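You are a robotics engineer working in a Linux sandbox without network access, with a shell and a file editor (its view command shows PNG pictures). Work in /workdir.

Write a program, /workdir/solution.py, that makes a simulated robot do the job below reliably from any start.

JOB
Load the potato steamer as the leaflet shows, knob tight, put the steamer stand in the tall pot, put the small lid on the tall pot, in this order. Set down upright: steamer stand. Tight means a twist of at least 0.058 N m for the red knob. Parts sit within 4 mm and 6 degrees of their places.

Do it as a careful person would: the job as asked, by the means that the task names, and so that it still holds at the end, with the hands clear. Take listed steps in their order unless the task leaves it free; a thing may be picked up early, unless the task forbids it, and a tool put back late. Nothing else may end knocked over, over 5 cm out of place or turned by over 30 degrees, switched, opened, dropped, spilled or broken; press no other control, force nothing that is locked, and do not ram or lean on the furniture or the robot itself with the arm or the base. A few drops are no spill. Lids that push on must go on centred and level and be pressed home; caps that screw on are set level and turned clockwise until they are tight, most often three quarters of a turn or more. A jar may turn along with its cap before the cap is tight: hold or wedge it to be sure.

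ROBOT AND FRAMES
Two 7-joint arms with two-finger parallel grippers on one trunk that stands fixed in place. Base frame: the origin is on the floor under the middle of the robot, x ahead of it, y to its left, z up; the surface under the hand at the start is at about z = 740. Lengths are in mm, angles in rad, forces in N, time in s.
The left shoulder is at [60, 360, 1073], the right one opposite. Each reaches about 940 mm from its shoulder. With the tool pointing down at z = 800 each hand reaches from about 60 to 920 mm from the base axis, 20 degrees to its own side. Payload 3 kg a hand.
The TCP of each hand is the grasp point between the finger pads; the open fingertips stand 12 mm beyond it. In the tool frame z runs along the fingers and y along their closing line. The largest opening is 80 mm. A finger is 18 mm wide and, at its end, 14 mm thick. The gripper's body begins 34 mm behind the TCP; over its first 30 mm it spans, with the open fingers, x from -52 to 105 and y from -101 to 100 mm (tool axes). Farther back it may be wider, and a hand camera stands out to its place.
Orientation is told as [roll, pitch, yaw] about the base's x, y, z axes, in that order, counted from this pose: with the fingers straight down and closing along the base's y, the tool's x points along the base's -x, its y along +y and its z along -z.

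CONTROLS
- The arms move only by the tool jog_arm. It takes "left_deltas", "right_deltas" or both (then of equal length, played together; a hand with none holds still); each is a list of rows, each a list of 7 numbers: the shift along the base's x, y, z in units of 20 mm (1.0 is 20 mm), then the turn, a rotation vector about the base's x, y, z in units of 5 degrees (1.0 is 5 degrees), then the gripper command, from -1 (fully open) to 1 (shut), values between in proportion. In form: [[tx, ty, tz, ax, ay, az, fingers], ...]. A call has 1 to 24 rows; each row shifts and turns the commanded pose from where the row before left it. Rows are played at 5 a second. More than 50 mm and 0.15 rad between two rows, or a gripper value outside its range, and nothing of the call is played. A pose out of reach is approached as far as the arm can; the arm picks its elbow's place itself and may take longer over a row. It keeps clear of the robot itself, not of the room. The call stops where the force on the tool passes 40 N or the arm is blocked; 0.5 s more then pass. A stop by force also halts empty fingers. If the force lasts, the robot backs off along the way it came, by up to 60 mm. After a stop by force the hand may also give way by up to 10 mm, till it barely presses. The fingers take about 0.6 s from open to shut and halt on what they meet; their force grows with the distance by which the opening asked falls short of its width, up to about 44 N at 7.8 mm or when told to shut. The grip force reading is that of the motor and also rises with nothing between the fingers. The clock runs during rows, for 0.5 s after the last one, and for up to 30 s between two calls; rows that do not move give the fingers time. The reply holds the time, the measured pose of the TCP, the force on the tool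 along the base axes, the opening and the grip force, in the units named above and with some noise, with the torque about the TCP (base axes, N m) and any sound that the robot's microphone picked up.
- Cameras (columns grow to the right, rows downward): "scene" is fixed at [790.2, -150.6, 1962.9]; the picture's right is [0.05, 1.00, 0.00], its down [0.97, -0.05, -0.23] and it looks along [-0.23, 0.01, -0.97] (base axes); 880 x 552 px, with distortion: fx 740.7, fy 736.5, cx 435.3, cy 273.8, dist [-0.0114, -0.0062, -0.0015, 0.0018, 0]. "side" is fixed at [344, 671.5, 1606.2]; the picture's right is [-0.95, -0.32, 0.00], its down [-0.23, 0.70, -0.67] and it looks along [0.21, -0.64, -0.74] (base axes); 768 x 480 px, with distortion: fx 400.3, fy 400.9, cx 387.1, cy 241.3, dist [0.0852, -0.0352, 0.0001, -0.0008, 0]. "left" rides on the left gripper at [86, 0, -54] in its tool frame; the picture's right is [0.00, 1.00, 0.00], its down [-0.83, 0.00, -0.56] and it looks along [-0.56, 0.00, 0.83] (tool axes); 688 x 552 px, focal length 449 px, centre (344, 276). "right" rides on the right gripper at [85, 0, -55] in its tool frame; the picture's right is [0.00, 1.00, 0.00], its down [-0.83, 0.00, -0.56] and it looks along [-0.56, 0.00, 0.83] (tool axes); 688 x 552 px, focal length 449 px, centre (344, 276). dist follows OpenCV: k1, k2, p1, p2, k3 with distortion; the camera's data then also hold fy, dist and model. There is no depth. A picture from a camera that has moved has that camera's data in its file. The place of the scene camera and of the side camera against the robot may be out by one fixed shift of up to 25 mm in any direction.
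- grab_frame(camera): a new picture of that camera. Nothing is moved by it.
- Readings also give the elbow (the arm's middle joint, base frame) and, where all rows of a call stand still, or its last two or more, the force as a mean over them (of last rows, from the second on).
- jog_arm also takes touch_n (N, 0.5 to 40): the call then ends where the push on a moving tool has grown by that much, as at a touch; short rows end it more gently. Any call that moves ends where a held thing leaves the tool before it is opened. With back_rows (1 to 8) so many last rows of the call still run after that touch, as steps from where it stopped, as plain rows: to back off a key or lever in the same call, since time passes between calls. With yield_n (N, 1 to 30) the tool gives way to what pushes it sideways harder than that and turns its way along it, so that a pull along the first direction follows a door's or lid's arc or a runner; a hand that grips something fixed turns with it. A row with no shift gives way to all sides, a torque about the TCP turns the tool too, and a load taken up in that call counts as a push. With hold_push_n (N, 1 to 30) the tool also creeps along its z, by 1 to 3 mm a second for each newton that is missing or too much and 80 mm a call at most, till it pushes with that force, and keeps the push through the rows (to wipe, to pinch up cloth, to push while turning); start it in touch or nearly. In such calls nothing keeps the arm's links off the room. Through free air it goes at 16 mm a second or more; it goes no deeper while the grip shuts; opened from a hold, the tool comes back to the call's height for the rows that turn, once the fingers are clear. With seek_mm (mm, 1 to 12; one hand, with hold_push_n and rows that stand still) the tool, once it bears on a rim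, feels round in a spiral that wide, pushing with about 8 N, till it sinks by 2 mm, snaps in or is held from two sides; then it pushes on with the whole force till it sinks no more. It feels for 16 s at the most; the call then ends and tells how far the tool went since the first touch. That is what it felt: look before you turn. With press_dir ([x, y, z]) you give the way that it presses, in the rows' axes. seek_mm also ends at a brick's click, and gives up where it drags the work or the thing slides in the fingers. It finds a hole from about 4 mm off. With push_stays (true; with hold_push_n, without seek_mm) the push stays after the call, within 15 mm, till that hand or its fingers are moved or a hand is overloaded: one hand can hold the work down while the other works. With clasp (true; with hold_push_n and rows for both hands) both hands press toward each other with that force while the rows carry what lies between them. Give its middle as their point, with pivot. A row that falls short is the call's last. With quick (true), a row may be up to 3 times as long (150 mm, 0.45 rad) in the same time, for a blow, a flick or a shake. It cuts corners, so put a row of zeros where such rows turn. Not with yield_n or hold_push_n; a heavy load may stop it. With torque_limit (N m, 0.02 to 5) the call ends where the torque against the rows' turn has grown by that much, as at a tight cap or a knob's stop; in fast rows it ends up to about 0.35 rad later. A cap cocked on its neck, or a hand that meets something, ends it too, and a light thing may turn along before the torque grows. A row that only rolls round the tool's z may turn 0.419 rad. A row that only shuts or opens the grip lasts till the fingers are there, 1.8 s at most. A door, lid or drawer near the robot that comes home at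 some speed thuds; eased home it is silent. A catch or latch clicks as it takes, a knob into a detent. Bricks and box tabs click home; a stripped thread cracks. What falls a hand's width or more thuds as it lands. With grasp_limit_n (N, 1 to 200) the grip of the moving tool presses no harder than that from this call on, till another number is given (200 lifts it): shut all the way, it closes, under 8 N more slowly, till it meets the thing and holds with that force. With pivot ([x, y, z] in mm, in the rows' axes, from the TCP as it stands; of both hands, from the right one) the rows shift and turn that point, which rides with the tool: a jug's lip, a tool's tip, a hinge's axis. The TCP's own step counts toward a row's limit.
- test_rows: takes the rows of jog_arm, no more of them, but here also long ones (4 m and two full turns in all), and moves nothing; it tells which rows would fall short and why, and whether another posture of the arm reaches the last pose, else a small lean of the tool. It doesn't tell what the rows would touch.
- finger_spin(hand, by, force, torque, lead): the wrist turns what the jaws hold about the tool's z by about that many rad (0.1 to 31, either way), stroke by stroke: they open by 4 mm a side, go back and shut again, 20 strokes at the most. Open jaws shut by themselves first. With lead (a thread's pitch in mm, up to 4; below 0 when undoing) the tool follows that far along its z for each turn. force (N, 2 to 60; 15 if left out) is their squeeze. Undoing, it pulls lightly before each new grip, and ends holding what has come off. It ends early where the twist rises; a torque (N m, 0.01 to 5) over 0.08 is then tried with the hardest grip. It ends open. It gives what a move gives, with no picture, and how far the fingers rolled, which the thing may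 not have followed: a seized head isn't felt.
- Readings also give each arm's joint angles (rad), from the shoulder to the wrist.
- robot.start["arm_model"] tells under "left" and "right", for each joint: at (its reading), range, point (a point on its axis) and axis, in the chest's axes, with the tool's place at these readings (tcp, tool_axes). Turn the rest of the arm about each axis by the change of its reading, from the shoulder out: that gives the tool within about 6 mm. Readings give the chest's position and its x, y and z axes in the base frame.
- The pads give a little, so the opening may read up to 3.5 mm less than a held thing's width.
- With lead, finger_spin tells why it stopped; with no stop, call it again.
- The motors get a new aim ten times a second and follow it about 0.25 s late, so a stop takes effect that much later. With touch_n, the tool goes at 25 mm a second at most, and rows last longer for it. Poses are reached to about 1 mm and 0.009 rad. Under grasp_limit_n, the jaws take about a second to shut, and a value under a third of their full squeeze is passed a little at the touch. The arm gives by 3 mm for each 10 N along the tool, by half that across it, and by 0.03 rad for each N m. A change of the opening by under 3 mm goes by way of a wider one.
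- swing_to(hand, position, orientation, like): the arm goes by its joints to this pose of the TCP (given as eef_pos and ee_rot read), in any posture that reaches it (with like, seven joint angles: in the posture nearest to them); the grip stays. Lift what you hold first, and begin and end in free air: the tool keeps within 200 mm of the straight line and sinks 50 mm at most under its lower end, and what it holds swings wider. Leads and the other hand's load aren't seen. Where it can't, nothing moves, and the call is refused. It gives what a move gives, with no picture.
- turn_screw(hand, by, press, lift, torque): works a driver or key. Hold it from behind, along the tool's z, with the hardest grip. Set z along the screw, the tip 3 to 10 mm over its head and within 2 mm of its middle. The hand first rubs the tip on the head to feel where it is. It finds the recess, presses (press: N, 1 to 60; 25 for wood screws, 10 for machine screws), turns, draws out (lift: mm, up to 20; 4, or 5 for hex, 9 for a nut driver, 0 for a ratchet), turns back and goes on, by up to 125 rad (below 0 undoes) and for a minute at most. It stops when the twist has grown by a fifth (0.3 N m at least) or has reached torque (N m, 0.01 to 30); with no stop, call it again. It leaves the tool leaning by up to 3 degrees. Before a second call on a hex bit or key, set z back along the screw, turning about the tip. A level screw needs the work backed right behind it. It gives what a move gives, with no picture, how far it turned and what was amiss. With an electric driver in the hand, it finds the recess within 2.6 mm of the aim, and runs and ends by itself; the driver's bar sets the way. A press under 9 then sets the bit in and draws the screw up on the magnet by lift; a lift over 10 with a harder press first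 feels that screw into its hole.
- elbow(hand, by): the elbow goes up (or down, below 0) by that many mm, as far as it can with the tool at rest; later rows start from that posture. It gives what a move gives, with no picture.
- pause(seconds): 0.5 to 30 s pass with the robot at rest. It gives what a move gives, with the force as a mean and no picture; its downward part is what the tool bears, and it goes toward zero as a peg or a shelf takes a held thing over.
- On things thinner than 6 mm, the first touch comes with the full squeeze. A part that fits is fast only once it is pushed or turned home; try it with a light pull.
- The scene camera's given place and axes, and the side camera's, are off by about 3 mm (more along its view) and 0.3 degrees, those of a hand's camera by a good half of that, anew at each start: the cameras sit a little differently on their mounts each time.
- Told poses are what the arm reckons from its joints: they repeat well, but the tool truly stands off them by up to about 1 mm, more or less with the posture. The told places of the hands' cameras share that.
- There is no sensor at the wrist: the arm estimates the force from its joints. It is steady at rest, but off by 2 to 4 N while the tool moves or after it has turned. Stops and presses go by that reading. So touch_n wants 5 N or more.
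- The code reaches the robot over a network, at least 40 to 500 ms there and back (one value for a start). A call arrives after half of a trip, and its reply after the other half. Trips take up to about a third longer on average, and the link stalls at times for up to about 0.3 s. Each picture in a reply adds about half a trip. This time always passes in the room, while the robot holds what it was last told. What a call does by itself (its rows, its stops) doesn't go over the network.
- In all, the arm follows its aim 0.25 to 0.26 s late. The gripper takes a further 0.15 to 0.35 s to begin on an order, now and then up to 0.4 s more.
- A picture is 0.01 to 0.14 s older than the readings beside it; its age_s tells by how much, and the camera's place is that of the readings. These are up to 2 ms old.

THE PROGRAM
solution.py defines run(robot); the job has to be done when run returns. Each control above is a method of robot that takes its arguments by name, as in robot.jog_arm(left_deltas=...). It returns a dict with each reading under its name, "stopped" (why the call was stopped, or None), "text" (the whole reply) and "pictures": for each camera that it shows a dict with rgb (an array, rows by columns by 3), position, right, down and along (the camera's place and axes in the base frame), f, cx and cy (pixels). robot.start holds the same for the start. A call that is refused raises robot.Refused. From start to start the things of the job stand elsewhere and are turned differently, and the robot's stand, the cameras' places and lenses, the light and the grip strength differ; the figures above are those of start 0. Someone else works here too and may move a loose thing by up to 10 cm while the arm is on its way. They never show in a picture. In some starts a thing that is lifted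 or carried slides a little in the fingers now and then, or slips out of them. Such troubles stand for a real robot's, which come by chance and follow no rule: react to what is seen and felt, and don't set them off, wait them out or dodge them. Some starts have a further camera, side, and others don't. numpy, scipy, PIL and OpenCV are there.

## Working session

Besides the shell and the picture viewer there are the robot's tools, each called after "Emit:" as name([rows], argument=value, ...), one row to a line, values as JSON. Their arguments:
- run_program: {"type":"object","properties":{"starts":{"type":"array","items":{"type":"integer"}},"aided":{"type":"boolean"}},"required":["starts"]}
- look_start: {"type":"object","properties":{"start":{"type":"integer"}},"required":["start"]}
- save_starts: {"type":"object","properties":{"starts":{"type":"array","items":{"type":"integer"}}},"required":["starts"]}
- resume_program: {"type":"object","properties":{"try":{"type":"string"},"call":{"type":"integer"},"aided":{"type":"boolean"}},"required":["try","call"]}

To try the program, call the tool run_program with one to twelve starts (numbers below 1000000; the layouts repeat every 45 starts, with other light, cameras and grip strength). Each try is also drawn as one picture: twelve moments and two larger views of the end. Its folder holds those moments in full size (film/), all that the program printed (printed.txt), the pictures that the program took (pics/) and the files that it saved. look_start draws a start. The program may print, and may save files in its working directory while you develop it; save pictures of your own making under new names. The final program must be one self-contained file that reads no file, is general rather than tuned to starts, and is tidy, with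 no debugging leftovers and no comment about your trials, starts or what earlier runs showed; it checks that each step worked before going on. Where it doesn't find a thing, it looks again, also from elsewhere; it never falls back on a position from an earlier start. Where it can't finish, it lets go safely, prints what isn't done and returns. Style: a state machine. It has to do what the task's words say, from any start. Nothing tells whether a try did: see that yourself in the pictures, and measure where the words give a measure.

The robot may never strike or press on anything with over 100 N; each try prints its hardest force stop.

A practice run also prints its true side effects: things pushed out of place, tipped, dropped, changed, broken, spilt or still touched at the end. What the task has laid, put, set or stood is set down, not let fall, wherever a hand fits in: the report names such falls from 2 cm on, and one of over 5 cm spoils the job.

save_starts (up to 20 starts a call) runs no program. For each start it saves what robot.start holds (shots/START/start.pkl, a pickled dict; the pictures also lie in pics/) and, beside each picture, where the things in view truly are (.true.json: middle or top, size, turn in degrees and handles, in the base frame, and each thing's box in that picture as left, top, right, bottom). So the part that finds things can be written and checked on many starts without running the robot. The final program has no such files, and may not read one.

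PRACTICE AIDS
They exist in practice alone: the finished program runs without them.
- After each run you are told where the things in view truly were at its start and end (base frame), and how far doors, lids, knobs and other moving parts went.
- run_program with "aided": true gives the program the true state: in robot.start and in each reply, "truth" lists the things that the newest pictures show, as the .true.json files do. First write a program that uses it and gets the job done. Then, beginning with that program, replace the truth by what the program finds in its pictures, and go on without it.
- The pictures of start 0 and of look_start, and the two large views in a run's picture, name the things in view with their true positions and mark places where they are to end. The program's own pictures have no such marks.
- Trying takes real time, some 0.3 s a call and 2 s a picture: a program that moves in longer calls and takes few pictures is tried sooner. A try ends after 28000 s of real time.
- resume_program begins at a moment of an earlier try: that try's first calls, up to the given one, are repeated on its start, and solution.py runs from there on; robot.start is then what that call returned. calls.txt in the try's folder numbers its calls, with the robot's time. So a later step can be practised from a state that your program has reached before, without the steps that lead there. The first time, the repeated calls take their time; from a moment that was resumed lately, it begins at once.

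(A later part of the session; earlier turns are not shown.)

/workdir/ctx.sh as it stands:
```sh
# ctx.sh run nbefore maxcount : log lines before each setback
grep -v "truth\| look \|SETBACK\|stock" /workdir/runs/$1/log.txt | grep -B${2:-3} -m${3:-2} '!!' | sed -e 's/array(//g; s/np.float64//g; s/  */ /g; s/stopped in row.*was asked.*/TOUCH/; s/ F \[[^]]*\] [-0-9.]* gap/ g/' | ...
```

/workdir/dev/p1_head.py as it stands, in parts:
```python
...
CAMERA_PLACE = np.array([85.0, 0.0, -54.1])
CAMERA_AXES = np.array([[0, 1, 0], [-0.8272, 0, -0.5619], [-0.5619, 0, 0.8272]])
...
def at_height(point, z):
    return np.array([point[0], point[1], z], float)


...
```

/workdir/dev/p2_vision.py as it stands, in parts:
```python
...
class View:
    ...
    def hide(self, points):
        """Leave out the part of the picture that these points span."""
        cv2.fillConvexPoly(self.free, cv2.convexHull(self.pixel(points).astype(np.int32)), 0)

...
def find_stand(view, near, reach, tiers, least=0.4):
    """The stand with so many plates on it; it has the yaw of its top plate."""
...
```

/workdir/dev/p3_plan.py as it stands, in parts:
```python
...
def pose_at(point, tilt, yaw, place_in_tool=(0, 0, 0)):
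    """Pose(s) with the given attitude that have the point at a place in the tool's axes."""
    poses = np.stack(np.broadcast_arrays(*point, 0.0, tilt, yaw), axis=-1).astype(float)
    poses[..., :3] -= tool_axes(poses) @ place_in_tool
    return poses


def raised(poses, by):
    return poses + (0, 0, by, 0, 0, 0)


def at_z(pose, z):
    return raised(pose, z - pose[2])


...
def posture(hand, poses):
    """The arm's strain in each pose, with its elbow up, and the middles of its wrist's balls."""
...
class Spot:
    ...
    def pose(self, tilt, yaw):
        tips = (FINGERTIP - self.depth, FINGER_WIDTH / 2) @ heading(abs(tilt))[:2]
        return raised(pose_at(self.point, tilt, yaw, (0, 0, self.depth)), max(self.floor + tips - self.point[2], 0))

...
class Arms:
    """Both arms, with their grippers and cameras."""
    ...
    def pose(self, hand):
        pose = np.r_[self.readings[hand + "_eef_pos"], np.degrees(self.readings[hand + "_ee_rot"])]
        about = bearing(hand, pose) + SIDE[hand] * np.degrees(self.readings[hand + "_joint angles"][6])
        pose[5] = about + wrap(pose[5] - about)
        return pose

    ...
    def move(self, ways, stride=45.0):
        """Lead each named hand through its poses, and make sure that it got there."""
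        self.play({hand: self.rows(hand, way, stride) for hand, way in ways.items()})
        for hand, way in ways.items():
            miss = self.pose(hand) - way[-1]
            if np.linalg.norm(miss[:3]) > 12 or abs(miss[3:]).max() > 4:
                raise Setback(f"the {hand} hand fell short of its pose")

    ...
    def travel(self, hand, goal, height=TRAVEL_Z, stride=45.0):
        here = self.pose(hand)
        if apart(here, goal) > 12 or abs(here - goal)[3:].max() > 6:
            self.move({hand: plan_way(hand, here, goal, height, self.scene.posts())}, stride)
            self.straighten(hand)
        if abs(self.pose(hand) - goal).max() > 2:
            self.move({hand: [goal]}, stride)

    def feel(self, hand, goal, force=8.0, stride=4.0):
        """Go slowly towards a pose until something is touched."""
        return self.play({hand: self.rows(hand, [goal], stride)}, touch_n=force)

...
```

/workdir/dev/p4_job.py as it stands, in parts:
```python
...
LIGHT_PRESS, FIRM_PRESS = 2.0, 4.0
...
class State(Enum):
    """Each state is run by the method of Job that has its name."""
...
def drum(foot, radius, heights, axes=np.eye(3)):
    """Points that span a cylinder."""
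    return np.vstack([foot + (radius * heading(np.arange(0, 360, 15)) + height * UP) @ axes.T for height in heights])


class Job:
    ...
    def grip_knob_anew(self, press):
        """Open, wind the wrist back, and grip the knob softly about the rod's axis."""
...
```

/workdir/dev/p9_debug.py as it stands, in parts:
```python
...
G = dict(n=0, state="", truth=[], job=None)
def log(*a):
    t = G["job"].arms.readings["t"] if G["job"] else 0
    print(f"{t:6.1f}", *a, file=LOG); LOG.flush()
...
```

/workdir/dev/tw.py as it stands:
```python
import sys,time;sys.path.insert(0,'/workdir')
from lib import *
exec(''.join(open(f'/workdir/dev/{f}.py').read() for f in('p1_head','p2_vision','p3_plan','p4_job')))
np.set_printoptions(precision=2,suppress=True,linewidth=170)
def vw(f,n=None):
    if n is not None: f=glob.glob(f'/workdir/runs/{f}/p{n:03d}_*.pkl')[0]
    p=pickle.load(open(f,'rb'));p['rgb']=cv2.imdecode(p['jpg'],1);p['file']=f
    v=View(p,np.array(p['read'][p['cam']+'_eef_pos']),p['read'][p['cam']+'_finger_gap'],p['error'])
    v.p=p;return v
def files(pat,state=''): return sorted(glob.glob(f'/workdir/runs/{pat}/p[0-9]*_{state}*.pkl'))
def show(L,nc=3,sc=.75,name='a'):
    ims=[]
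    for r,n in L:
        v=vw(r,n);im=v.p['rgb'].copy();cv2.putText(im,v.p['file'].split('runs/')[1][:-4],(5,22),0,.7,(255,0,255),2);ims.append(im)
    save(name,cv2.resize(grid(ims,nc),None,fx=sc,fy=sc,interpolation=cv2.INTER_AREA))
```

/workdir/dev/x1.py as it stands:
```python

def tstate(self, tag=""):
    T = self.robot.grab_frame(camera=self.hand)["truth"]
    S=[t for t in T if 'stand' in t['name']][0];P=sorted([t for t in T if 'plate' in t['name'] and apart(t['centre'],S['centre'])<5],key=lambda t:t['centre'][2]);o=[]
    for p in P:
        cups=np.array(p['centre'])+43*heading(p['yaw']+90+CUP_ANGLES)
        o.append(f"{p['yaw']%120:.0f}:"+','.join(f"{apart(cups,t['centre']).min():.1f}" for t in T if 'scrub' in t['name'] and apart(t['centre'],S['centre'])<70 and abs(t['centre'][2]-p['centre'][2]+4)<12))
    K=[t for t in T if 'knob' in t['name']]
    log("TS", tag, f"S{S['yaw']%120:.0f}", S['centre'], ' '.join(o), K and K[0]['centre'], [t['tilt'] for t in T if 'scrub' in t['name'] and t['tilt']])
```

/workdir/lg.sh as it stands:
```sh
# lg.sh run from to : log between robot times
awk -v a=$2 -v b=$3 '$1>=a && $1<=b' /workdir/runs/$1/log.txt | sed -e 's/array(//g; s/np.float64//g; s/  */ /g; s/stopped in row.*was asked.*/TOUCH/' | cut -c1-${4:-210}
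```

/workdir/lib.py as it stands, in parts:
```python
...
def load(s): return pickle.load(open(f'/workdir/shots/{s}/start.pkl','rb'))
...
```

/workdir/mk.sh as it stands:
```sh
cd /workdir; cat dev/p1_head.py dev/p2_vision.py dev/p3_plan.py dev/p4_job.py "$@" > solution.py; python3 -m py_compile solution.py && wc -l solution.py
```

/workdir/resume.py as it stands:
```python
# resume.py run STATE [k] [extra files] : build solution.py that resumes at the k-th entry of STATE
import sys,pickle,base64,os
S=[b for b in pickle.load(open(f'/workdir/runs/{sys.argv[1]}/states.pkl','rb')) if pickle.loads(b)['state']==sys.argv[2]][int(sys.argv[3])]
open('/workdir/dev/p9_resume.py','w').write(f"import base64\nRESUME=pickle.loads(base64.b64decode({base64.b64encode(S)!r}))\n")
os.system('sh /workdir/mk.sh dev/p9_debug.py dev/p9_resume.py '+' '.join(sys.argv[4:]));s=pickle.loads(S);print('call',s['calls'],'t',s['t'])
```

```bash
cd /workdir && grep "TS" runs/021_start16/log.txt | cut -c1-230 | tail -5
```

```text
 704.3 TS grip[588.4  -0.9 904.6   0.3   8.1   0.4] S1 [587.0, -1.0, 819.0] 66:0.6 68:1.2,0.2 66:1.7,0.6,0.3 [587.0, -1.0, 899.0] []
 706.2 TS move[588.5  -1.1 913.1  -0.3   8.1  -0.2] S0 [587.0, -2.0, 828.0] 66:1.5 67:0.4,1.9 66:0.6,0.5,1.2 [587.0, -1.0, 907.0] [1, 1, 1, 1, 1, 1]
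 715.6 TS move[ 588.8   -1.6 1103.9   -0.3    8.1   -0.2] S0 [588.0, -2.0, 1019.0] 66:0.6 67:0.4,0.5 66:1.5,0.6,1.2 [588.0, -1.0, 1098.0] [1, 1, 1, 1, 1, 1]
 737.6 TS move[ 616.9 -477.  1103.9   -0.3    8.1   -0.3] S0 [616.0, -477.0, 1019.0] 65:0.8 67:0.7,1.3 66:0.6,0.5,0.3 [616.0, -476.0, 1099.0] [1, 1, 1, 1, 1]
 739.4 TS straighten S0 [616.0, -477.0, 1018.0] 66:1.5 67:0.4,1.4 66:1.5,0.5,1.2 [616.0, -476.0, 1098.0] [1, 1, 1, 1]
```

```bash
cd /workdir && grep "find_\|plan \|move r" runs/021_start16/log.txt | sed -e 's/array(//g; s/np.float64//g; s/  */ /g' | cut -c1-200; for r in runs/019_start*; do echo $r; grep "find_pot\|find_lid" $r/log.txt | sed -e 's/array(//g; s/np.float64//g; s/  */ /g' | awk '{printf "%s%s ", substr($2,6), substr($0, index($0,"err")+5)}' | sed 's/))\]//g' | cut -c1-200; echo; done
```

```text
 688.7 find_pot [ 617.3 -473.2 739.9] [([ 617.9, -474.3, 740. ]), 0.95, (85.0), (0.0), 'err', [-0.1, -0.3]))]
 694.5 find_plates [586.7 -1. 844.1] [([587.7, -0.9, 843.8]), 0.71, (36.1), (0.7), 'err', [0.7, 0.1]))]
 702.5 plan Plan(cost=(-0.23435203686426218), hand='right', take=[588.5, -0.9, 905.1, 0. , 8. , 0. ]), leave=[ 618.7, -474.3, 908.9, 0. , 8. , 0. ]), opening=46.0)
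runs/019_start14
potatoes [-1.9, 0.3] potatoes [0.3, 0.4] potatoes [-0.7, -2. ] potatoes [-0.3, 0.9] potatoes [-0.3, 0.4] potatoes [-0.9, -0.5] potatoes [-0.1, -1.2] potatoes [-0.6, -0.3] potatoes [-0.7, -1.3] potatoe

runs/019_start15
potatoes [1.4, 1.3] potatoes [-0.3, 0.8] potatoes [0.9, 2.5] potatoes [-0.1, -1. ] potatoes [-0.2, 0.1] potatoes [ 0.2, -1.6] potatoes [-0.3, -2.1] potatoes [-1.6, 0.3] potatoes [-0.6, -0.8] potatoes 

runs/019_start16
potatoes [-1.4, 0. ] potatoes [-0.9, 0.4] potatoes [ 1.3, -2.1] potatoes [-0.7, -0.3] potatoes [ 0.2, -1. ] potatoes [1.3, 0.5] potatoes [1.3, 1. ] potatoes [ 0.8, -1.1] potatoes [-1.4, 0.7] potatoes 

runs/019_start17
potatoes [-2.6, -0.3] potatoes [0.7, 0. ] potatoes [0.2, 0.1] potatoes [-0.6, -0.5] potatoes [-0.5, -2.1] potatoes [-2. , 0.4] potatoes [0.4, 0.1] potatoes [ 0.4, -0.7] potatoes [-0.8, -0.8] potatoes 

runs/019_start18
potatoes [-2.2, 0.8] potatoes [-0.2, -1.9] potatoes [-2.1, -0.3] potatoes [-1.7, 0.7] potatoes [-2.2, 0.8] potatoes [-2.5, -1.3] potatoes [0.1, 1.1] potatoes [0.6, 1.5] potatoes [-0.8, 2.2] potatoes [

runs/019_start19
potatoes [0.6, 0.4] potatoes [1.2, 0.7] potatoes [-2.2, 1.1] potatoes [ 0.3, -0.1] potatoes [ 0.5, -1.7] potatoes [-1. , 0.5] potatoes [-0.4, 0.5] potatoes [-0.5, -0.2] potatoes [ 0.3, -0.1] potatoes 

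runs/019_start20
potatoes [0.4, 2. ] potatoes [-0.6, -2. ] potatoes [-1.2, -0.8] potatoes [-2. , 0.2] potatoes [-0.2, 1. ] potatoes [-0.3, 0.5] potatoes [-0.6, 0.2] potatoes [ 0.1, -0.1] potatoes [-1.5, 0.2] potatoes 

runs/019_start27
potatoes [ 0.5, -0.9] potatoes [1.6, 4. ] potatoes [ 3.4, -1. ] potatoes [-1.3, -2.2] potatoes [-1.1, -1. ] potatoes [-2. , 0.2] potatoes [ 0.7, -1.2] potatoes [0. , 1.4] potatoes [0.1, 0.6] potatoes 

runs/019_start3
potatoes [-3.4, -0.7] potatoes [0.3, 2.1] potatoes [2.3, 3.2] potatoes [-1. , -1.2] potatoes [-1.6, -0.2] potatoes [-0.1, -0.6] potatoes [-1.2, -0.8] potatoes [-1. , 0.6] potatoes [-2.3, -0.4] potatoe

runs/019_start7
potatoes.6 find_potatoes [832.6 6.2 756. ] [] potatoes [-2. , 2.8] potatoes [1., 1.] potatoes.1 find_potatoes [836. 8. 754.] [] potatoes [-0.1, 1. ] potatoes [1.2, 0.2] potatoes [4. , 1.7] potatoes [-
```

```bash
cd /workdir && cat > solution.py <<'E'
import numpy as np
np.set_printoptions(precision=1,suppress=True,linewidth=200)
def run(robot):
    def P(r): return np.r_[r["right_eef_pos"],np.degrees(r["right_ee_rot"])]
    r=robot.jog_arm(right_deltas=[[0,0,-2,0,0,0,-1]]*3)
    for name,d,n in (("20",1,1),("5x8",.25,8),("2",.1,1),("0.6",.03,1),("0.2",.01,1)):
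        p0=P(r);E=[]
        for k in range(16):
            s=1 if k%2==0 else -1
            r=robot.jog_arm(right_deltas=[[0,s*d,0,0,0,0,-1]]*n)
            E.append(P(r)-p0-(0,20*d*n*(k%2==0),0,0,0,0))
        E=np.array(E);print(name,"step sd",np.diff(E,axis=0).std(0).round(2).tolist(),"sd",E.std(0).round(2).tolist());print(E[:,0]);print(E[:,1])
E
```

```text
(no output)
```

Emit:
run_program(starts=[0], aided=true)

```text
start 0: the program ran to its end; ended at 89 s after 81 calls; force stops 0; side effects: none; picture: runs/022_start0/film.png
truly, at the start (base frame, mm): steamer stand middle [603.0, 8.0, 819.0], turned -86.0 degrees; steaming plate middle [513.0, 361.0, 765.0], turned -92.0 degrees; scrubbed potato middle [489.0, 48.0, 754.0], turned 27.0 degrees; scrubbed potato middle [447.0, -10.0, 754.0], turned 105.0 degrees; scrubbed potato middle [445.0, -127.0, 758.0], turned 149.0 degrees; steaming plate middle [470.0, 191.0, 765.0], turned -90.0 degrees; scrubbed potato middle [757.0, 22.0, 754.0], turned -70.0 degrees; scrubbed potato middle [704.0, 32.0, 754.0], turned 179.0 degrees; scrubbed potato middle [404.0, -217.0, 754.0], turned 7.0 degrees; steaming plate middle [681.0, 183.0, 765.0], turned 83.0 degrees; scrubbed potato middle [501.0, -120.0, 758.0], turned -169.0 degrees; scrubbed potato middle [454.0, -277.0, 754.0], turned -8.0 degrees; scrubbed potato middle [532.0, -230.0, 758.0], turned 83.0 degrees; red knob middle [431.0, 46.0, 753.0], turned -175.0 degrees; tall pot middle [549.0, -470.0, 824.0], turned -129.0 degrees; small lid middle [705.0, -190.0, 771.0], turned 1.0 degrees
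truly, at the end (base frame, mm): steamer stand middle [603.0, 8.0, 819.0], turned -86.0 degrees; steaming plate middle [513.0, 361.0, 765.0], turned -92.0 degrees; scrubbed potato middle [489.0, 48.0, 754.0], turned 27.0 degrees; scrubbed potato middle [447.0, -10.0, 754.0], turned 105.0 degrees; scrubbed potato middle [445.0, -127.0, 758.0], turned 149.0 degrees; steaming plate middle [470.0, 191.0, 765.0], turned -90.0 degrees; scrubbed potato middle [757.0, 22.0, 754.0], turned -70.0 degrees; scrubbed potato middle [704.0, 32.0, 754.0], turned 179.0 degrees; scrubbed potato middle [404.0, -217.0, 754.0], turned 7.0 degrees; steaming plate middle [681.0, 183.0, 765.0], turned 83.0 degrees; scrubbed potato middle [501.0, -120.0, 758.0], turned -169.0 degrees; scrubbed potato middle [454.0, -277.0, 754.0], turned -8.0 degrees; scrubbed potato middle [532.0, -230.0, 758.0], turned 83.0 degrees; red knob middle [431.0, 46.0, 753.0], turned -175.0 degrees; tall pot middle [549.0, -470.0, 824.0], turned -129.0 degrees; small lid middle [705.0, -190.0, 771.0], turned 1.0 degrees
20 step sd [0.38, 0.58, 0.3, 0.14, 0.04, 0.04] sd [0.29, 0.35, 0.21, 0.07, 0.03, 0.03]
[1.1 1.5 1.1 0.7 0.8 0.6 0.6 0.8 0.7 0.7 0.4 1.3 0.5 0.7 0.6 0.6]
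[-0.1 -0.3 -0.2  0.5 -0.3  0.1 -0.4  0.1 -0.8 -0.4  0.2 -0.1 -0.1 -0.1 -0.9  0.2]
5x8 step sd [0.48, 0.35, 0.45, 0.0, 0.0, 0.0] sd [0.29, 0.27, 0.3, 0.0, 0.0, 0.0]
[ 0.4 -0.2  0.5  0.7  0.3  0.4  0.3  0.3  0.  -0.1  0.2 -0.3  0.6 -0.1  0.6  0.2]
[ 0.1 -0.2 -0.4 -0.4 -0.3 -0.8 -0.4 -0.7 -0.2 -0.2  0.1 -0.6 -0.7 -0.5  0.  -0.3]
2 step sd [0.21, 0.24, 0.18, 0.0, 0.0, 0.0] sd [0.14, 0.16, 0.11, 0.0, 0.0, 0.0]
[ 0.   0.  -0.1 -0.2  0.2  0.   0.1  0.3  0.  -0.1  0.2  0.   0.   0.2  0.1 -0.2]
[ 0.1  0.   0.   0.1  0.1  0.1 -0.5  0.1  0.   0.2  0.2  0.   0.1 -0.1  0.   0. ]
0.6 step sd [0.0, 0.6, 0.0, 0.0, 0.0, 0.0] sd [0.0, 0.3, 0.0, 0.0, 0.0, 0.0]
[0.1 0.1 0.1 0.1 0.1 0.1 0.1 0.1 0.1 0.1 0.1 0.1 0.1 0.1 0.1 0.1]
[-0.5  0.1 -0.5  0.1 -0.5  0.1 -0.5  0.1 -0.5  0.1 -0.5  0.1 -0.5  0.1 -0.5  0.1]
0.2 step sd [0.0, 0.2, 0.0, 0.0, 0.0, 0.0] sd [0.0, 0.1, 0.0, 0.0, 0.0, 0.0]
[0. 0. 0. 0. 0. 0. 0. 0. 0. 0. 0. 0. 0. 0. 0. 0.]
[-0.2  0.  -0.2  0.  -0.2  0.  -0.2  0.  -0.2  0.  -0.2  0.  -0.2  0.  -0.2  0. ]
```

```bash
cd /workdir && cat runs/022_start0/printed.txt; sh mk.sh
```

```text
20 step sd [0.38, 0.58, 0.3, 0.14, 0.04, 0.04] sd [0.29, 0.35, 0.21, 0.07, 0.03, 0.03]
[1.1 1.5 1.1 0.7 0.8 0.6 0.6 0.8 0.7 0.7 0.4 1.3 0.5 0.7 0.6 0.6]
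[-0.1 -0.3 -0.2  0.5 -0.3  0.1 -0.4  0.1 -0.8 -0.4  0.2 -0.1 -0.1 -0.1 -0.9  0.2]
5x8 step sd [0.48, 0.35, 0.45, 0.0, 0.0, 0.0] sd [0.29, 0.27, 0.3, 0.0, 0.0, 0.0]
[ 0.4 -0.2  0.5  0.7  0.3  0.4  0.3  0.3  0.  -0.1  0.2 -0.3  0.6 -0.1  0.6  0.2]
[ 0.1 -0.2 -0.4 -0.4 -0.3 -0.8 -0.4 -0.7 -0.2 -0.2  0.1 -0.6 -0.7 -0.5  0.  -0.3]
2 step sd [0.21, 0.24, 0.18, 0.0, 0.0, 0.0] sd [0.14, 0.16, 0.11, 0.0, 0.0, 0.0]
[ 0.   0.  -0.1 -0.2  0.2  0.   0.1  0.3  0.  -0.1  0.2  0.   0.   0.2  0.1 -0.2]
[ 0.1  0.   0.   0.1  0.1  0.1 -0.5  0.1  0.   0.2  0.2  0.   0.1 -0.1  0.   0. ]
0.6 step sd [0.0, 0.6, 0.0, 0.0, 0.0, 0.0] sd [0.0, 0.3, 0.0, 0.0, 0.0, 0.0]
[0.1 0.1 0.1 0.1 0.1 0.1 0.1 0.1 0.1 0.1 0.1 0.1 0.1 0.1 0.1 0.1]
[-0.5  0.1 -0.5  0.1 -0.5  0.1 -0.5  0.1 -0.5  0.1 -0.5  0.1 -0.5  0.1 -0.5  0.1]
0.2 step sd [0.0, 0.2, 0.0, 0.0, 0.0, 0.0] sd [0.0, 0.1, 0.0, 0.0, 0.0, 0.0]
[0. 0. 0. 0. 0. 0. 0. 0. 0. 0. 0. 0. 0. 0. 0. 0.]
[-0.2  0.  -0.2  0.  -0.2  0.  -0.2  0.  -0.2  0.  -0.2  0.  -0.2  0.  -0.2  0. ]
1621 solution.py
```

```bash
cd /workdir && for s in 17 19 20 7 14 16; do grep -A14 "== SET_KNOB" runs/019_start$s/log.txt | grep -v "look\|==\|truth" | sed -e 's/array(//g; s/np.float64//g; s/  */ /g; s/stopped in row.*was asked.*/TOUCH/; s/\[[-0-9 ]*\] *\(TOUCH\)\?$/\1/' | cut -c1-150 | tail -7; echo; done
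cat > dev/x2.py <<'E'
_pl2 = Arms.play
def pl2(self, rows, **o):
    r=_pl2(self, rows, **o); h=G["job"].hand
    if h in rows and self.pose(h)[2]<950: tstate(G["job"], sys._getframe(1).f_code.co_name+str(self.pose(h)[:3])+str(self.readings[h+"_wrist_force"]))
    return r
Arms.play = pl2
def tk2(self):
    self.grip_knob_anew(FIRM_PRESS)
    return State.FINISH
Job.tighten_knob=tk2
Job.finish=lambda s:None
E
python3 resume.py 019_start19 SET_KNOB 0 dev/x1.py dev/x2.py
```

```text
 557.8 move l 2 [577. -0.1 931.3 -0.2 -0.3 54.3] F [-0.9, 0.9, 0.4] 0.08 gap 28.7 39.4 
 558.9 move l 1 [577. 0.8 925.8 0.1 0.1 53.9] F [-0.5, -0.4, 0.7] 0.09 gap 28.7 39.5 
 560.5 feel l 10 [577.1 1.1 920.9 0.2 0.1 53.9] F [1.0, 0.0, 1.2] 0.1 gap 28.7 39.2 TOUCH
 561.5 move l 1 [575.7 -0.6 931. 0.2 0.1 53.9] F [1.9, 0.0, -0.8] 0.03 gap 28.7 39.1 
 562.6 move l 1 [575.5 -0.8 926.2 -0.3 0. 53.9] F [1.0, 1.0, 1.5] 0.13 gap 28.7 38.6 
 565.1 feel l 10 [574.9 -0.7 914.1 -0.5 -0.1 54.4] F [-0.1, 0.4, -0.7] -0.13 gap 28.7 38.9 TOUCH
 566.6 press l 3 [574.9 -0.8 914. -0.5 -0.1 54.4] F [-2.3, 2.2, 7.1] -0.13 gap 28.7 38.8 

 502.7 move l 2 [670.7 9.3 931.1 0.1 0. 59.1] F [0.9, -1.5, -0.3] -0.05 gap 28.9 35.9 
 503.5 move l 1 [671.6 8.7 925.9 0.1 0. 59.1] F [0.7, -0.9, 0.3] -0.06 gap 28.9 35.9 
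 505.2 feel l 10 [672.3 8.8 920.4 0.1 0. 59.1] F [-0.2, 0.3, 0.3] 0.04 gap 28.6 36.4 TOUCH
 506.0 move l 1 [669.4 7.4 930.7 0.2 0. 59.1] F [-0.6, 0.3, -2.0] 0.01 gap 28.6 35.6 
 506.8 move l 1 [671. 7.3 926.1 -0.6 0.1 58.6] F [0.0, 1.1, 0.3] 0.05 gap 28.6 36.1 
 509.4 feel l 10 [670.5 6.9 913.5 0. 0.1 59. ] F [1.3, 0.5, -0.5] 0.01 gap 28.6 36.1 TOUCH
 510.6 press l 3 [670.5 6.9 913.5 0. 0.1 59. ] F [-1.0, 0.9, 6.8] -0.02 gap 28.6 36.6 

 531.2 knob z 980.2 tcp [669.8 52.5 985.2]
 531.2 find_plates [669.7 52.9 844. ] [([670. , 52.9, 843. ]), 0.79, (59.7), (0.5), 'err', [ 0. , -0.1]))]
 532.4 move l 2 [670.4 52.6 930.8 -0.1 -0.1 62.2] F [-6.2, -1.2, -0.7] -0.06 gap 29.2 24.2 
 533.2 move l 1 [669.4 53.7 924.7 -0.1 -0.1 62.1] F [-5.6, -0.9, -0.5] -0.11 gap 29.2 24.1 
 535.3 feel l 10 [670.5 51.8 913.2 0. -0.2 62.1] F [1.1, -1.4, 0.6] 0.02 gap 29.2 24.0 TOUCH
 536.5 press l 3 [670.5 51.8 913.2 0. -0.2 62.1] F [0.0, -4.5, 6.8] -0.14 gap 29.2 24.1 
 538.5 let_go l 3 [670.5 51.8 913.2 0. -0.2 62.1] F [0.4, -1.1, -0.2] -0.07 gap 46.2 0.1 

 777.5 move l 2 [735.6 28.3 931.8 -0.1 -0.1 62.7] F [-4.0, 1.4, -0.1] 0.0 gap 29.0 28.9 
 778.3 move l 1 [735.5 28.4 926.2 0. -0.1 62.7] F [-3.1, 2.2, -0.3] 0.05 gap 29.0 29.2 
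 780.1 feel l 10 [735.9 28.5 921.4 0. -0.1 62.7] F [-0.9, 0.0, 0.1] 0.03 gap 29.0 29.0 TOUCH
 781.0 move l 1 [735. 26. 932.2 -0.2 0.3 62.2] F [0.4, 0.5, -1.7] -0.08 gap 29.0 29.5 
 781.8 move l 1 [734.8 26.7 925.7 0. -0.1 62.2] F [-1.0, 0.5, -1.3] 0.15 gap 29.0 28.8 
 783.9 feel l 10 [735. 26.8 914.5 -0.1 -0.1 62.7] F [1.4, -0.7, 1.6] 0.01 gap 29.0 28.5 TOUCH
 785.2 press l 3 [735.1 26.8 914.5 -0.1 -0.1 62.7] F [-1.3, 1.1, 7.8] -0.07 gap 29.0 28.4 

 592.3 knob z 976.9 tcp [565.9 85.9 983.2]
 592.3 find_plates [565.8 86.8 844. ] [([566.1, 86.9, 843.2]), 0.87, (61.4), (0.1), 'err', [ 0.1, -0.1]))]
 594.0 move r 2 [565.3 87.4 933.4 0.2 -0.1 220.5] F [-1.0, -0.4, 0.3] 0.03 gap 29.0 27.5 
 595.0 move r 1 [566.9 86.6 925.6 -0.2 0.1 220.3] F [-0.1, 0.9, -0.2] 0.16 gap 29.0 27.3 
 597.5 feel r 10 [566.3 87.1 915.6 -0.3 0.2 220. ] F [-0.2, 1.1, 0.3] -0.04 gap 29.0 27.0 TOUCH
 598.9 press r 3 [566.4 87.8 915.7 -0.1 0.1 220. ] F [0.0, 0.5, 7.8] 0.05 gap 29.0 27.3 
 601.1 let_go r 3 [566.3 87.8 915.7 -0.1 0.1 220. ] F [0.4, -0.6, 1.0] 0.04 gap 45.8 0.0 

 510.3 knob z 979.6 tcp [588. -2.1 984.6]
 510.3 find_plates [587.4 -1.4 844.1] [([586.1, -1.6, 843.5]), 0.74, (63.5), (0.2), 'err', [ 0.1, -0.6]))]
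 511.8 move l 2 [585.7 -1.6 931.1 0. -0.1 54.1] F [2.5, -0.9, -1.1] 0.12 gap 29.1 40.8 
 512.6 move l 1 [586.1 -2.7 925.1 0. -0.1 54.6] F [0.6, -0.1, -1.1] 0.15 gap 29.1 41.4 
 515.2 feel l 10 [585.5 -1.8 913.3 0. 0. 54.6] F [1.3, 1.3, -0.6] -0.09 gap 29.1 41.4 TOUCH
 516.4 press l 3 [585.6 -1.8 913.3 0. 0. 54.6] F [-0.2, 2.9, 7.5] -0.01 gap 29.1 41.1 
 518.5 let_go l 3 [585.6 -1.8 913.2 0. 0. 54.6] F [0.9, 1.9, 0.8] -0.1 gap 46.2 0.0 

1748 solution.py
call 279 t 497.7
```

```bash
cd /workdir && ls runs | tr '\n' ' '; cat > dev/t22.py <<'E'
exec(open('/workdir/dev/tw.py').read())
import re
for f in files('01[6-9]_*','SET_KNOB'):
    v=vw(f);p=v.p;T=p['truth']
    K=[t for t in T if 'knob' in t['name']];S=[t for t in T if 'stand' in t['name']]
    if not K or not S: continue
    kin=(np.array(K[0]['centre'])-v.tcp)@v.tool
    v.hide(drum(v.tcp,17,(-8,22),v.tool))
    s=find_stand(v,p['stand'][0],12,3)
    if not s: continue
    es=(at_height(S[0]['centre'],740)-s[0].place)@v.tool
    L=open(f.rsplit('/',1)[0]+'/log.txt').read();n=L.split('== SET_KNOB')[1].split('==')[0].count('feel')
    print(f.split('/')[-2],p['cam'][0],'in hand',kin[:2],'assumed',p['held'][0][:2],'stand err',es[:2],'miss',kin[:2]-(p['held'][0][0],0)-es[:2],n)
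E
python3 dev/t22.py
```

```text
003_start0 004_start1 005_start1 006_start1 007_start1 008_start1 009_start1 010_start1 011_start2 011_start20 011_start22 011_start3 011_start7 011_start9 012_start0 012_start1 012_start4 012_start6 013_start10 013_start2 013_start26 013_start27 013_start3 013_start5 013_start7 013_start9 014_start2 015_start10 016_start10 017_start10 018_start0 018_start11 018_start12 018_start13 018_start2 018_start27 018_start3 018_start4 018_start7 018_start8 019_start14 019_start15 019_start16 019_start17 019_start18 019_start19 019_start20 019_start27 019_start3 019_start7 020_start16 021_start16 022_start0 018_start0 r in hand [-2.08  1.11] assumed [-1.54 -0.68] stand err [-0.06  1.87] miss [-0.48 -0.76] 1
018_start11 l in hand [-1.51 -0.74] assumed [-0.31 -0.56] stand err [-0.86 -0.  ] miss [-0.34 -0.74] 1
018_start12 r in hand [0.47 0.23] assumed [0.08 0.27] stand err [ 0.21 -0.13] miss [0.18 0.36] 1
018_start13 r in hand [-0.46 -0.75] assumed [-0.    0.01] stand err [-0.86 -1.08] miss [0.41 0.33] 1
018_start2 r in hand [-1.48  0.13] assumed [-0.4 -0.3] stand err [ 0.74 -0.37] miss [-1.82  0.5 ] 2
018_start27 l in hand [-0.55 -0.34] assumed [0.04 0.49] stand err [0.72 0.07] miss [-1.31 -0.41] 1
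018_start3 l in hand [-0.31  0.09] assumed [-0.07 -0.12] stand err [ 0.04 -0.16] miss [-0.28  0.25] 1
018_start4 l in hand [-1.19 -0.09] assumed [0.29 0.92] stand err [-1.47 -0.44] miss [-0.01  0.35] 1
018_start8 l in hand [-0.2   0.52] assumed [ 1.37 -0.5 ] stand err [-0.16  0.38] miss [-1.41  0.14] 1
019_start14 r in hand [-0.6  -0.69] assumed [0.24 0.74] stand err [-0.78 -0.81] miss [-0.06  0.12] 1
019_start15 l in hand [-1.54 -0.3 ] assumed [ 0.31 -0.06] stand err [-0.45 -0.18] miss [-1.4  -0.12] 1
019_start16 l in hand [-2.27  0.4 ] assumed [-0.64 -0.3 ] stand err [-0.45  0.43] miss [-1.18 -0.03] 1
019_start17 l in hand [-1.97  0.4 ] assumed [-0.44 -0.25] stand err [0.06 0.01] miss [-1.59  0.38] 2
019_start18 r in hand [ 1.01 -0.26] assumed [0.3  0.11] stand err [2.73 0.02] miss [-2.02 -0.28] 2
019_start19 l in hand [-1.97 -0.38] assumed [-0.09 -0.63] stand err [ 0.58 -1.2 ] miss [-2.47  0.82] 2
019_start20 l in hand [-0.58  0.04] assumed [0.15 0.04] stand err [ 0.36 -1.32] miss [-1.09  1.36] 1
019_start27 l in hand [-0.03 -0.15] assumed [0.58 0.32] stand err [-0.12 -0.49] miss [-0.5   0.34] 1
019_start3 l in hand [-0.17 -0.19] assumed [-0.38  0.7 ] stand err [ 0.98 -0.06] miss [-0.77 -0.13] 1
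019_start7 l in hand [-0.99 -0.46] assumed [0.5  0.78] stand err [ 0.34 -0.72] miss [-1.82  0.26] 2
```

```bash
cd /workdir && cat > dev/t23.py <<'E'
# when do pot and lid move
exec(open('/workdir/dev/tw.py').read())
for run in sys.argv[1:]:
    last={};prev=''
    for f in files(run):
        p=pickle.load(open(f,'rb'))
        for t in p['truth']:
            if t['name'] in('tall pot','small lid') and t['centre'][2]<830:
                s=(*t['centre'],t['yaw'])
                if t['name'] in last and np.abs(np.subtract(s,last[t['name']])).max()>1: print(run,prev,f.split('/')[-1],p['read']['t'],t['name'],last[t['name']],s)
                last[t['name']]=s
        prev=f.split('/')[-1],p['read']['t']
E
python3 dev/t23.py $(cd runs; ls -d 01[89]_start*)
```

```text
018_start12 ('p033_INSPECT_STAND.pkl', 285.4) p034_TAKE_POTATO.pkl 298.1 tall pot (586.0, -425.0, 824.0, -163.0) (653.0, -404.0, 824.0, -164.0)
018_start13 ('p020_INSPECT_STAND.pkl', 199.2) p021_TAKE_POTATO.pkl 211.4 tall pot (525.0, -421.0, 824.0, -29.0) (620.0, -413.0, 824.0, -28.0)
019_start20 ('p021_TAKE_POTATO.pkl', 188.8) p022_SEAT_POTATO.pkl 199.8 tall pot (608.0, -395.0, 824.0, -7.0) (615.0, -398.0, 824.0, -7.0)
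019_start20 ('p077_TAKE_LID.pkl', 767.8) p078_SURVEY.pkl 780.6 small lid (770.0, -140.0, 771.0, -90.0) (770.0, -201.0, 771.0, -90.0)
```

```bash
cd /workdir && sh lg.sh 019_start20 178 200 200 | grep -v truth; sh lg.sh 018_start12 285 299 200 | grep -v truth;  sh lg.sh 018_start13 199 212 200 | grep -v truth; python3 - <<'E'
exec(open('/workdir/dev/tw.py').read())
show([('019_start20',21),('018_start12',34),('018_start13',21)],3,.6)
E
```

```text
 179.5 move r 14 [ 463.5 -282.9 955.5 -0.4 35. 89.7] F [-0.7, -1.1, -1.1] -0.1 gap 50.3 0.1 [ 26 -5 -3 144 -37 62 -43] 
 180.7 move r 3 [ 462.5 -281.3 832.4 0. 35. 90.3] F [-1.0, -0.8, -0.3] -0.19 gap 50.3 0.0 [ 25 13 -4 143 -45 48 -31] 
 181.7 look 20 right
 181.7 find_potatoes [ 462.5 -285.9 756. ] [([ 462.4, -287. , 756. ]), 0.83, (0.0), (0.0), 'err', [-0.6, -2. ]))]
 186.5 move r 17 [ 465.3 -287.4 955. 0.2 15.1 -0.3] F [-1.6, 2.1, 0.7] -0.05 gap 50.3 0.0 [ 17 -5 -8 141 2 59 8] 
 187.7 move r 3 [ 464.5 -286.6 831. 0.1 15. 0.3] F [-1.5, 1.7, 0.7] 0.11 gap 50.3 0.0 [ 21 12 -11 144 7 40 3] 
 188.8 look 21 right
 188.8 find_potatoes [ 462.4 -286.6 754. ] [([ 461.8, -285.8, 754. ]), 0.81, (0.0), (0.0), 'err', [-1.2, -0.8]))]
 190.5 move r 2 [ 464.4 -285.4 782.9 -0.3 15.2 -0.2] F [-1.8, 1.6, 0.8] -0.08 gap 50.3 0.1 [ 21 19 -10 142 10 34 2] 
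 192.0 feel r 5 [ 463.1 -285.9 761.6 0.4 15.1 -0. ] F [1.0, 0.0, 0.1] 0.24 gap 50.3 0.1 [ 19 23 -8 142 13 31 0] 
 193.4 grip r 2 [ 463.1 -286. 761.5 0.4 15.1 0. ] F [0.9, 0.1, 0.2] 0.26 gap 32.9 24.1 [ 19 23 -8 142 13 31 0] 
 193.4 plan Plan(cost=(2.5667461132066753), hand='right', take=[ 463.7, -285.8, 761.2, 0. , 15. , 0. ]), leave=[625.8, 57.2, 788.4, 0. , 15. , 130. ]), opening=50.0)
 193.4 == SEAT_POTATO (1, 8, False, False)
 198.8 move r 24 [625.9 57.9 955.6 -0.4 15.3 129.7] F [-0.4, -5.7, -1.9] 0.14 gap 32.9 24.1 [ 34 34 7 88 -22 60 -78] 
 199.8 look 22 right
 199.8 find_plates [670. 53.5 760. ] [([670.6, 52.4, 759.7]), 0.82, (56.9), (0.2), 'err', [-0.4, -0.6]))]
 285.4 look 33 left
 285.4 find_plates [554. 59.9 802. ] [([554.1, 59.6, 801.4]), 0.83, (60.7), (0.1), 'err', [ 0.1, -1.4]))]
 285.4 cups [([575.1, 97.1]), None, None), ([511.1, 59.1]), [-1.2, -0.1]), 0.8), ([576. , 22.6]), [ 0.3, -2. ]), 0.79)]
 285.4 == TAKE_POTATO (2, 4, False, False)
 291.7 move l 24 [ 370.6 559.9 1200.5 0. 0.4 30.3] F [-2.1, 1.1, -2.1] -0.54 gap 49.7 0.0 [ -2 -38 -23 132 -14 84 12] 
 295.7 move r 10 [ 440.2 -232.2 955.3 0.3 25.1 50.3] F [-0.2, 3.6, 3.7] 0.12 gap 50.6 0.0 [ 23 -2 0 138 -12 68 -20] 
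 296.9 move r 3 [ 440. -233. 833.3 0.1 25. 50. ] F [0.3, 3.0, 3.4] 0.01 gap 50.6 0.0 [ 22 13 0 140 -15 50 -16] 
 298.1 look 34 right
 298.1 find_potatoes [ 438.3 -235.2 756. ] [([ 439.1, -235.6, 756. ]), 0.87, (0.0), (0.0), 'err', [ 0.1, -0.6]))]
 199.2 look 20 left
 199.2 find_plates [544.8 63.6 760. ] [([545.5, 65.6, 759.8]), 0.91, (66.6), (0.5), 'err', [0.5, 1.6]))]
 199.2 cups [([562.5, 105. ]), [-1.3, -0.3]), 0.87), ([502.8, 60.6]), None, None), ([571.1, 31.1]), [1. , 0.5]), 0.88)]
 199.2 == TAKE_POTATO (1, 7, False, False)
 204.3 move l 15 [ 369.3 560. 1199.7 -0.2 -0.2 30.2] F [1.8, -1.2, 1.2] -0.1 gap 50.1 0.1 [ -7 -37 -19 133 -12 83 9] 
 208.7 move r 10 [ 365.9 -225.2 955.2 -0.5 35.2 49.9] F [0.2, -0.1, -1.5] -0.11 gap 49.9 0.1 [ 38 -6 -8 143 -13 77 -13] 
 210.1 move r 3 [ 366.1 -225.2 832.3 0.1 35.2 50.1] F [-0.7, 0.5, -2.0] 0.11 gap 49.9 0.0 [ 37 11 -8 145 -12 58 -11] 
 211.4 look 21 right
 211.4 find_potatoes [ 363.2 -228.8 756. ] [([ 363.9, -230.3, 756. ]), 0.83, (0.0), (0.0), 'err', [-0.1, -1.3]))]
```

View /workdir/v/a.png

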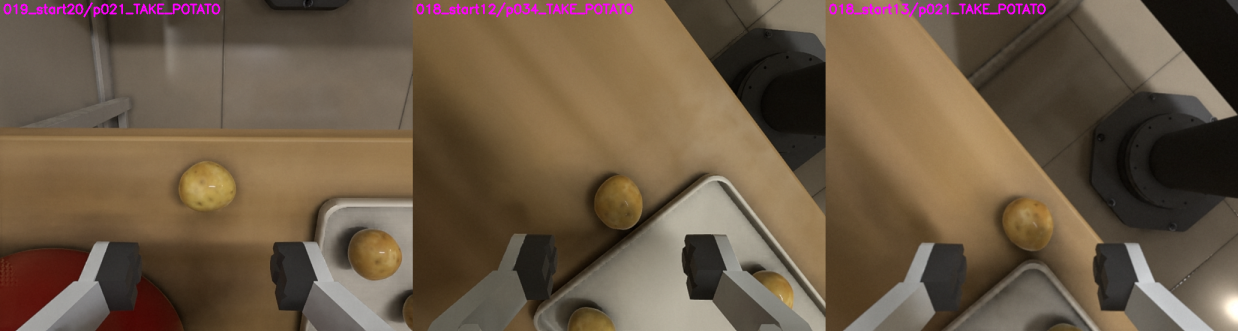

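```bash
cd /workdir && grep -n " 188\.\| 189\." runs/019_start20/calls.txt; cat > dev/x3.py <<'E'
def run(robot):
    j=Job(robot);G["job"]=j;a=j.arms;h="right";a.opening[h]=50
    def T(tag):
        t=[t for t in robot.grab_frame(camera="scene")["truth"] if "tall" in t["name"]]
        log("TS",tag,a.pose(h),a.readings["right_wrist_force"],t and (t[0]["centre"],t[0]["yaw"]))
    p=np.array([463.7,-285.8,761.2,0,15,0])
    T(0)
    a.move({h:[raised(p,40),raised(p,22)]});T(1)
    a.feel(h,p,stride=5);T(2)
    for z in (800,850,900,955): a.move({h:[at_z(p,z)]});T(z)
E
sh mk.sh dev/p9_debug.py dev/x3.py
```

```text
99:99 188.8 s pause
100:100 188.8 s grab_frame
1736 solution.py
```

Emit:
resume_program(try="019_start20", call=100, aided=true)

```text
start 20: the program crashed; ended at 190 s after 2 calls; force stops 1, the hardest at 40 N; side effects: none; picture: runs/023_start20/film.png
truly, at the start (base frame, mm): steamer stand middle [671.0, 52.0, 819.0], turned -85.0 degrees; steaming plate middle [540.0, 417.0, 766.0], turned -10.0 degrees; scrubbed potato middle [493.0, -97.0, 758.0], turned -158.0 degrees; scrubbed potato middle [608.0, -186.0, 758.0], turned 43.0 degrees; scrubbed potato middle [508.0, -177.0, 758.0], turned -176.0 degrees; steaming plate middle [569.0, 228.0, 765.0], turned -86.0 degrees; scrubbed potato middle [463.0, -285.0, 754.0], turned -93.0 degrees; scrubbed potato middle [560.0, -125.0, 758.0], turned -82.0 degrees; scrubbed potato middle [779.0, 68.0, 754.0], turned 71.0 degrees; steaming plate middle [740.0, 373.0, 766.0], turned -76.0 degrees; scrubbed potato middle [477.0, -3.0, 754.0], turned 44.0 degrees; scrubbed potato middle [548.0, 9.0, 754.0], turned -116.0 degrees; scrubbed potato middle [546.0, 92.0, 754.0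], turned 71.0 degrees; red knob middle [773.0, 11.0, 753.0], turned 106.0 degrees; tall pot middle [608.0, -395.0, 824.0], turned -7.0 degrees; small lid middle [770.0, -140.0, 771.0], turned -90.0 degrees
truly, at the end (base frame, mm): steamer stand middle [671.0, 52.0, 819.0], turned -85.0 degrees; steaming plate middle [540.0, 417.0, 766.0], turned -10.0 degrees; scrubbed potato middle [493.0, -97.0, 758.0], turned -158.0 degrees; scrubbed potato middle [608.0, -186.0, 758.0], turned 43.0 degrees; scrubbed potato middle [508.0, -177.0, 758.0], turned -176.0 degrees; steaming plate middle [671.0, 53.0, 781.0], turned -32.0 degrees; scrubbed potato middle [463.0, -285.0, 754.0], turned -93.0 degrees; scrubbed potato middle [560.0, -125.0, 758.0], turned -82.0 degrees; scrubbed potato middle [690.0, 14.0, 777.0], turned 131.0 degrees; steaming plate middle [740.0, 373.0, 766.0], turned -76.0 degrees; scrubbed potato middle [477.0, -3.0, 754.0], turned 44.0 degrees; scrubbed potato middle [548.0, 9.0, 754.0], turned -116.0 degrees; scrubbed potato middle [546.0, 92.0, 754.0], turned 71.0 degrees; red knob middle [595.0, 229.0, 757.0], turned 117.0 degrees; tall pot middle [615.0, -397.0, 824.0], turned -7.0 degrees; small lid middle [770.0, -140.0, 771.0], turned -90.0 degrees
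Traceback (most recent call last):
  File "solution.py", line 1734, in run
    a.move({h:[raised(p,40),raised(p,22)]});T(1)
    ~~~~~~^^^^^^^^^^^^^^^^^^^^^^^^^^^^^^^^^
  File "solution.py", line 835, in move
    self.play({hand: self.rows(hand, way, stride) for hand, way in ways.items()})
    ~~~~~~~~~^^^^^^^^^^^^^^^^^^^^^^^^^^^^^^^^^^^^^^^^^^^^^^^^^^^^^^^^^^^^^^^^^^^^
  File "solution.py", line 1659, in play
    try: return _play(self, rows, **o)
                ~~~~~^^^^^^^^^^^^^^^^^
  File "solution.py", line 829, in play
    if self.note(self.robot.jog_arm(**deltas, **options)):
       ~~~~~~~~~^^^^^^^^^^^^^^^^^^^^^^^^^^^^^^^^^^^^^^^^^
  File "solution.py", line 818, in note
    raise Setback(reply["stopped"])
<run_path>.Setback: stopped in row 2 (right hand): the force on the tool passed its limit at 40 N (the readings are from after the stop); the commanded pose is now the measured one
```

```bash
cd /workdir && grep "TS" runs/023_start20/log.txt | cut -c1-230; ls runs/023_start20/film runs/023_start20/pics
```

```text
 188.8 TS 0 [ 464.6 -286.4  830.6    0.    14.8    0.3] [-1.2, 2.2, 1.5] ([608.0, -395.0, 824.0], -7.0)
runs/023_start20/film:
00_0s.png
01_24s.png
02_53s.png
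03_65s.png
04_76s.png
05_89s.png
06_107s.png
07_122s.png
08_139s.png
09_157s.png
10_187s.png
11_190s.png

runs/023_start20/pics:
124_right.json
124_right.png
125_scene.json
125_scene.png
```

```bash
cd /workdir && python3 - <<'E'
s=open('dev/x3.py').read()
s=s[:s.index('    a.move({h:[raised(p,40)')]+'''    for z in range(821,760,-6): a.move({h:[at_z(p,z)]},2);T(z)
    robot.grab_frame(camera="side") if "side" in robot.start["pictures"] else 0
    a.travel("left",pose_at((500,-330,850),-40,-100,CAMERA_PLACE+450*CAMERA_AXES[2]),1000)
    robot.grab_frame(camera="left")
'''
open('dev/x3.py','w').write(s)
E
sh mk.sh dev/p9_debug.py dev/x3.py; python3 - <<'E'
exec(open('/workdir/dev/tw.py').read())
for t,y in((-40,-100),(-40,80),(-30,70),(-20,60)):
  p=pose_at((500,-330,850),t,y,CAMERA_PLACE+450*CAMERA_AXES[2]);print(p,posture('left',p[None])[0])
E
```

```text
1737 solution.py
[ 557.84   -1.98  985.81    0.    -40.   -100.  ] [0.06]
[ 442.16 -658.02  985.81    0.    -40.     80.  ] [289.16]
[ 395.88 -616.08 1041.59    0.    -30.     70.  ] [260.05]
[ 366.73 -560.83 1091.54    0.    -20.     60.  ] [236.59]
```

Emit:
resume_program(try="019_start20", call=100, aided=true)

```text
start 20: the program ran to its end; ended at 211 s after 26 calls; force stops 0; side effects: none; picture: runs/024_start20/film.png
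truly, at the start (base frame, mm): steamer stand middle [671.0, 52.0, 819.0], turned -85.0 degrees; steaming plate middle [540.0, 417.0, 766.0], turned -10.0 degrees; scrubbed potato middle [493.0, -97.0, 758.0], turned -158.0 degrees; scrubbed potato middle [608.0, -186.0, 758.0], turned 43.0 degrees; scrubbed potato middle [508.0, -177.0, 758.0], turned -176.0 degrees; steaming plate middle [569.0, 228.0, 765.0], turned -86.0 degrees; scrubbed potato middle [463.0, -285.0, 754.0], turned -93.0 degrees; scrubbed potato middle [560.0, -125.0, 758.0], turned -82.0 degrees; scrubbed potato middle [779.0, 68.0, 754.0], turned 71.0 degrees; steaming plate middle [740.0, 373.0, 766.0], turned -76.0 degrees; scrubbed potato middle [477.0, -3.0, 754.0], turned 44.0 degrees; scrubbed potato middle [548.0, 9.0, 754.0], turned -116.0 degrees; scrubbed potato middle [546.0, 92.0, 754.0], turned 71.0 degrees; red knob middle [773.0, 11.0, 753.0], turned 106.0 degrees; tall pot middle [608.0, -395.0, 824.0], turned -7.0 degrees; small lid middle [770.0, -140.0, 771.0], turned -90.0 degrees
truly, at the end (base frame, mm): steamer stand middle [671.0, 52.0, 819.0], turned -85.0 degrees; steaming plate middle [540.0, 417.0, 766.0], turned -10.0 degrees; scrubbed potato middle [493.0, -97.0, 758.0], turned -158.0 degrees; scrubbed potato middle [608.0, -186.0, 758.0], turned 43.0 degrees; scrubbed potato middle [508.0, -177.0, 758.0], turned -176.0 degrees; steaming plate middle [671.0, 53.0, 781.0], turned -32.0 degrees; scrubbed potato middle [463.0, -285.0, 754.0], turned -93.0 degrees; scrubbed potato middle [560.0, -125.0, 758.0], turned -82.0 degrees; scrubbed potato middle [690.0, 14.0, 777.0], turned 131.0 degrees; steaming plate middle [740.0, 373.0, 766.0], turned -76.0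 degrees; scrubbed potato middle [477.0, -3.0, 754.0], turned 44.0 degrees; scrubbed potato middle [548.0, 9.0, 754.0], turned -116.0 degrees; tall pot middle [616.0, -398.0, 824.0], turned -7.0 degrees; small lid middle [770.0, -140.0, 771.0], turned -90.0 degrees; potato tray middle [560.0, -125.0, 746.0], turned -90.0 degrees; plate tray middle [643.0, 318.0, 746.0], turned -86.0 degrees
```

```bash
cd /workdir && grep "TS" runs/024_start20/log.txt | cut -c1-230; ls runs/024_start20/pics | tail -4; cp runs/024_start20/pics/*left.png v/a.png
```

```text
 188.8 TS 0 [ 464.5 -286.3  830.9    0.    14.8    0.3] [-1.2, 2.2, 1.5] ([608.0, -395.0, 824.0], -7.0)
 190.6 TS 821 [ 463.8 -285.5  821.4   -0.3   15.2   -0.3] [-0.6, 1.0, 1.2] ([608.0, -395.0, 824.0], -7.0)
 192.0 TS 815 [ 463.7 -286.1  814.5    0.2   14.7    0.1] [-0.7, 1.6, 0.3] ([608.0, -395.0, 824.0], -7.0)
 193.3 TS 809 [ 463.3 -285.7  810.1   -0.4   14.8   -0.4] [-1.7, 1.1, 3.2] ([608.0, -395.0, 824.0], -7.0)
 194.8 TS 803 [ 463.5 -285.4  801.9   -0.3   15.    -0.2] [-4.5, 1.6, 2.7] ([612.0, -396.0, 824.0], -7.0)
 196.1 TS 797 [ 463.7 -285.8  797.3    0.    14.9    0.2] [-2.5, 1.7, 3.0] ([614.0, -397.0, 824.0], -7.0)
 197.5 TS 791 [ 463.9 -286.1  791.     0.4   15.3    0.5] [-1.2, 2.4, 0.6] ([616.0, -398.0, 824.0], -7.0)
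 199.0 TS 785 [ 464.  -286.1  785.1    0.4   15.3    0. ] [-1.2, 0.9, 1.6] ([616.0, -398.0, 824.0], -7.0)
 200.5 TS 779 [ 463.1 -285.1  779.1    0.    15.1   -0.1] [-1.0, 2.2, 0.3] ([616.0, -398.0, 824.0], -7.0)
 202.0 TS 773 [ 464.1 -286.1  772.6    0.    15.1   -0.1] [-1.4, 0.5, 0.4] ([616.0, -398.0, 824.0], -7.0)
 203.3 TS 767 [ 463.7 -285.3  767.3    0.    15.1   -0.1] [-1.7, -0.2, -0.2] ([616.0, -398.0, 824.0], -7.0)
 204.9 TS 761 [ 463.5 -286.   760.8    0.    15.1    0.4] [-1.2, 1.5, 1.1] ([616.0, -398.0, 824.0], -7.0)
148_scene.json
148_scene.png
151_left.json
151_left.png
```

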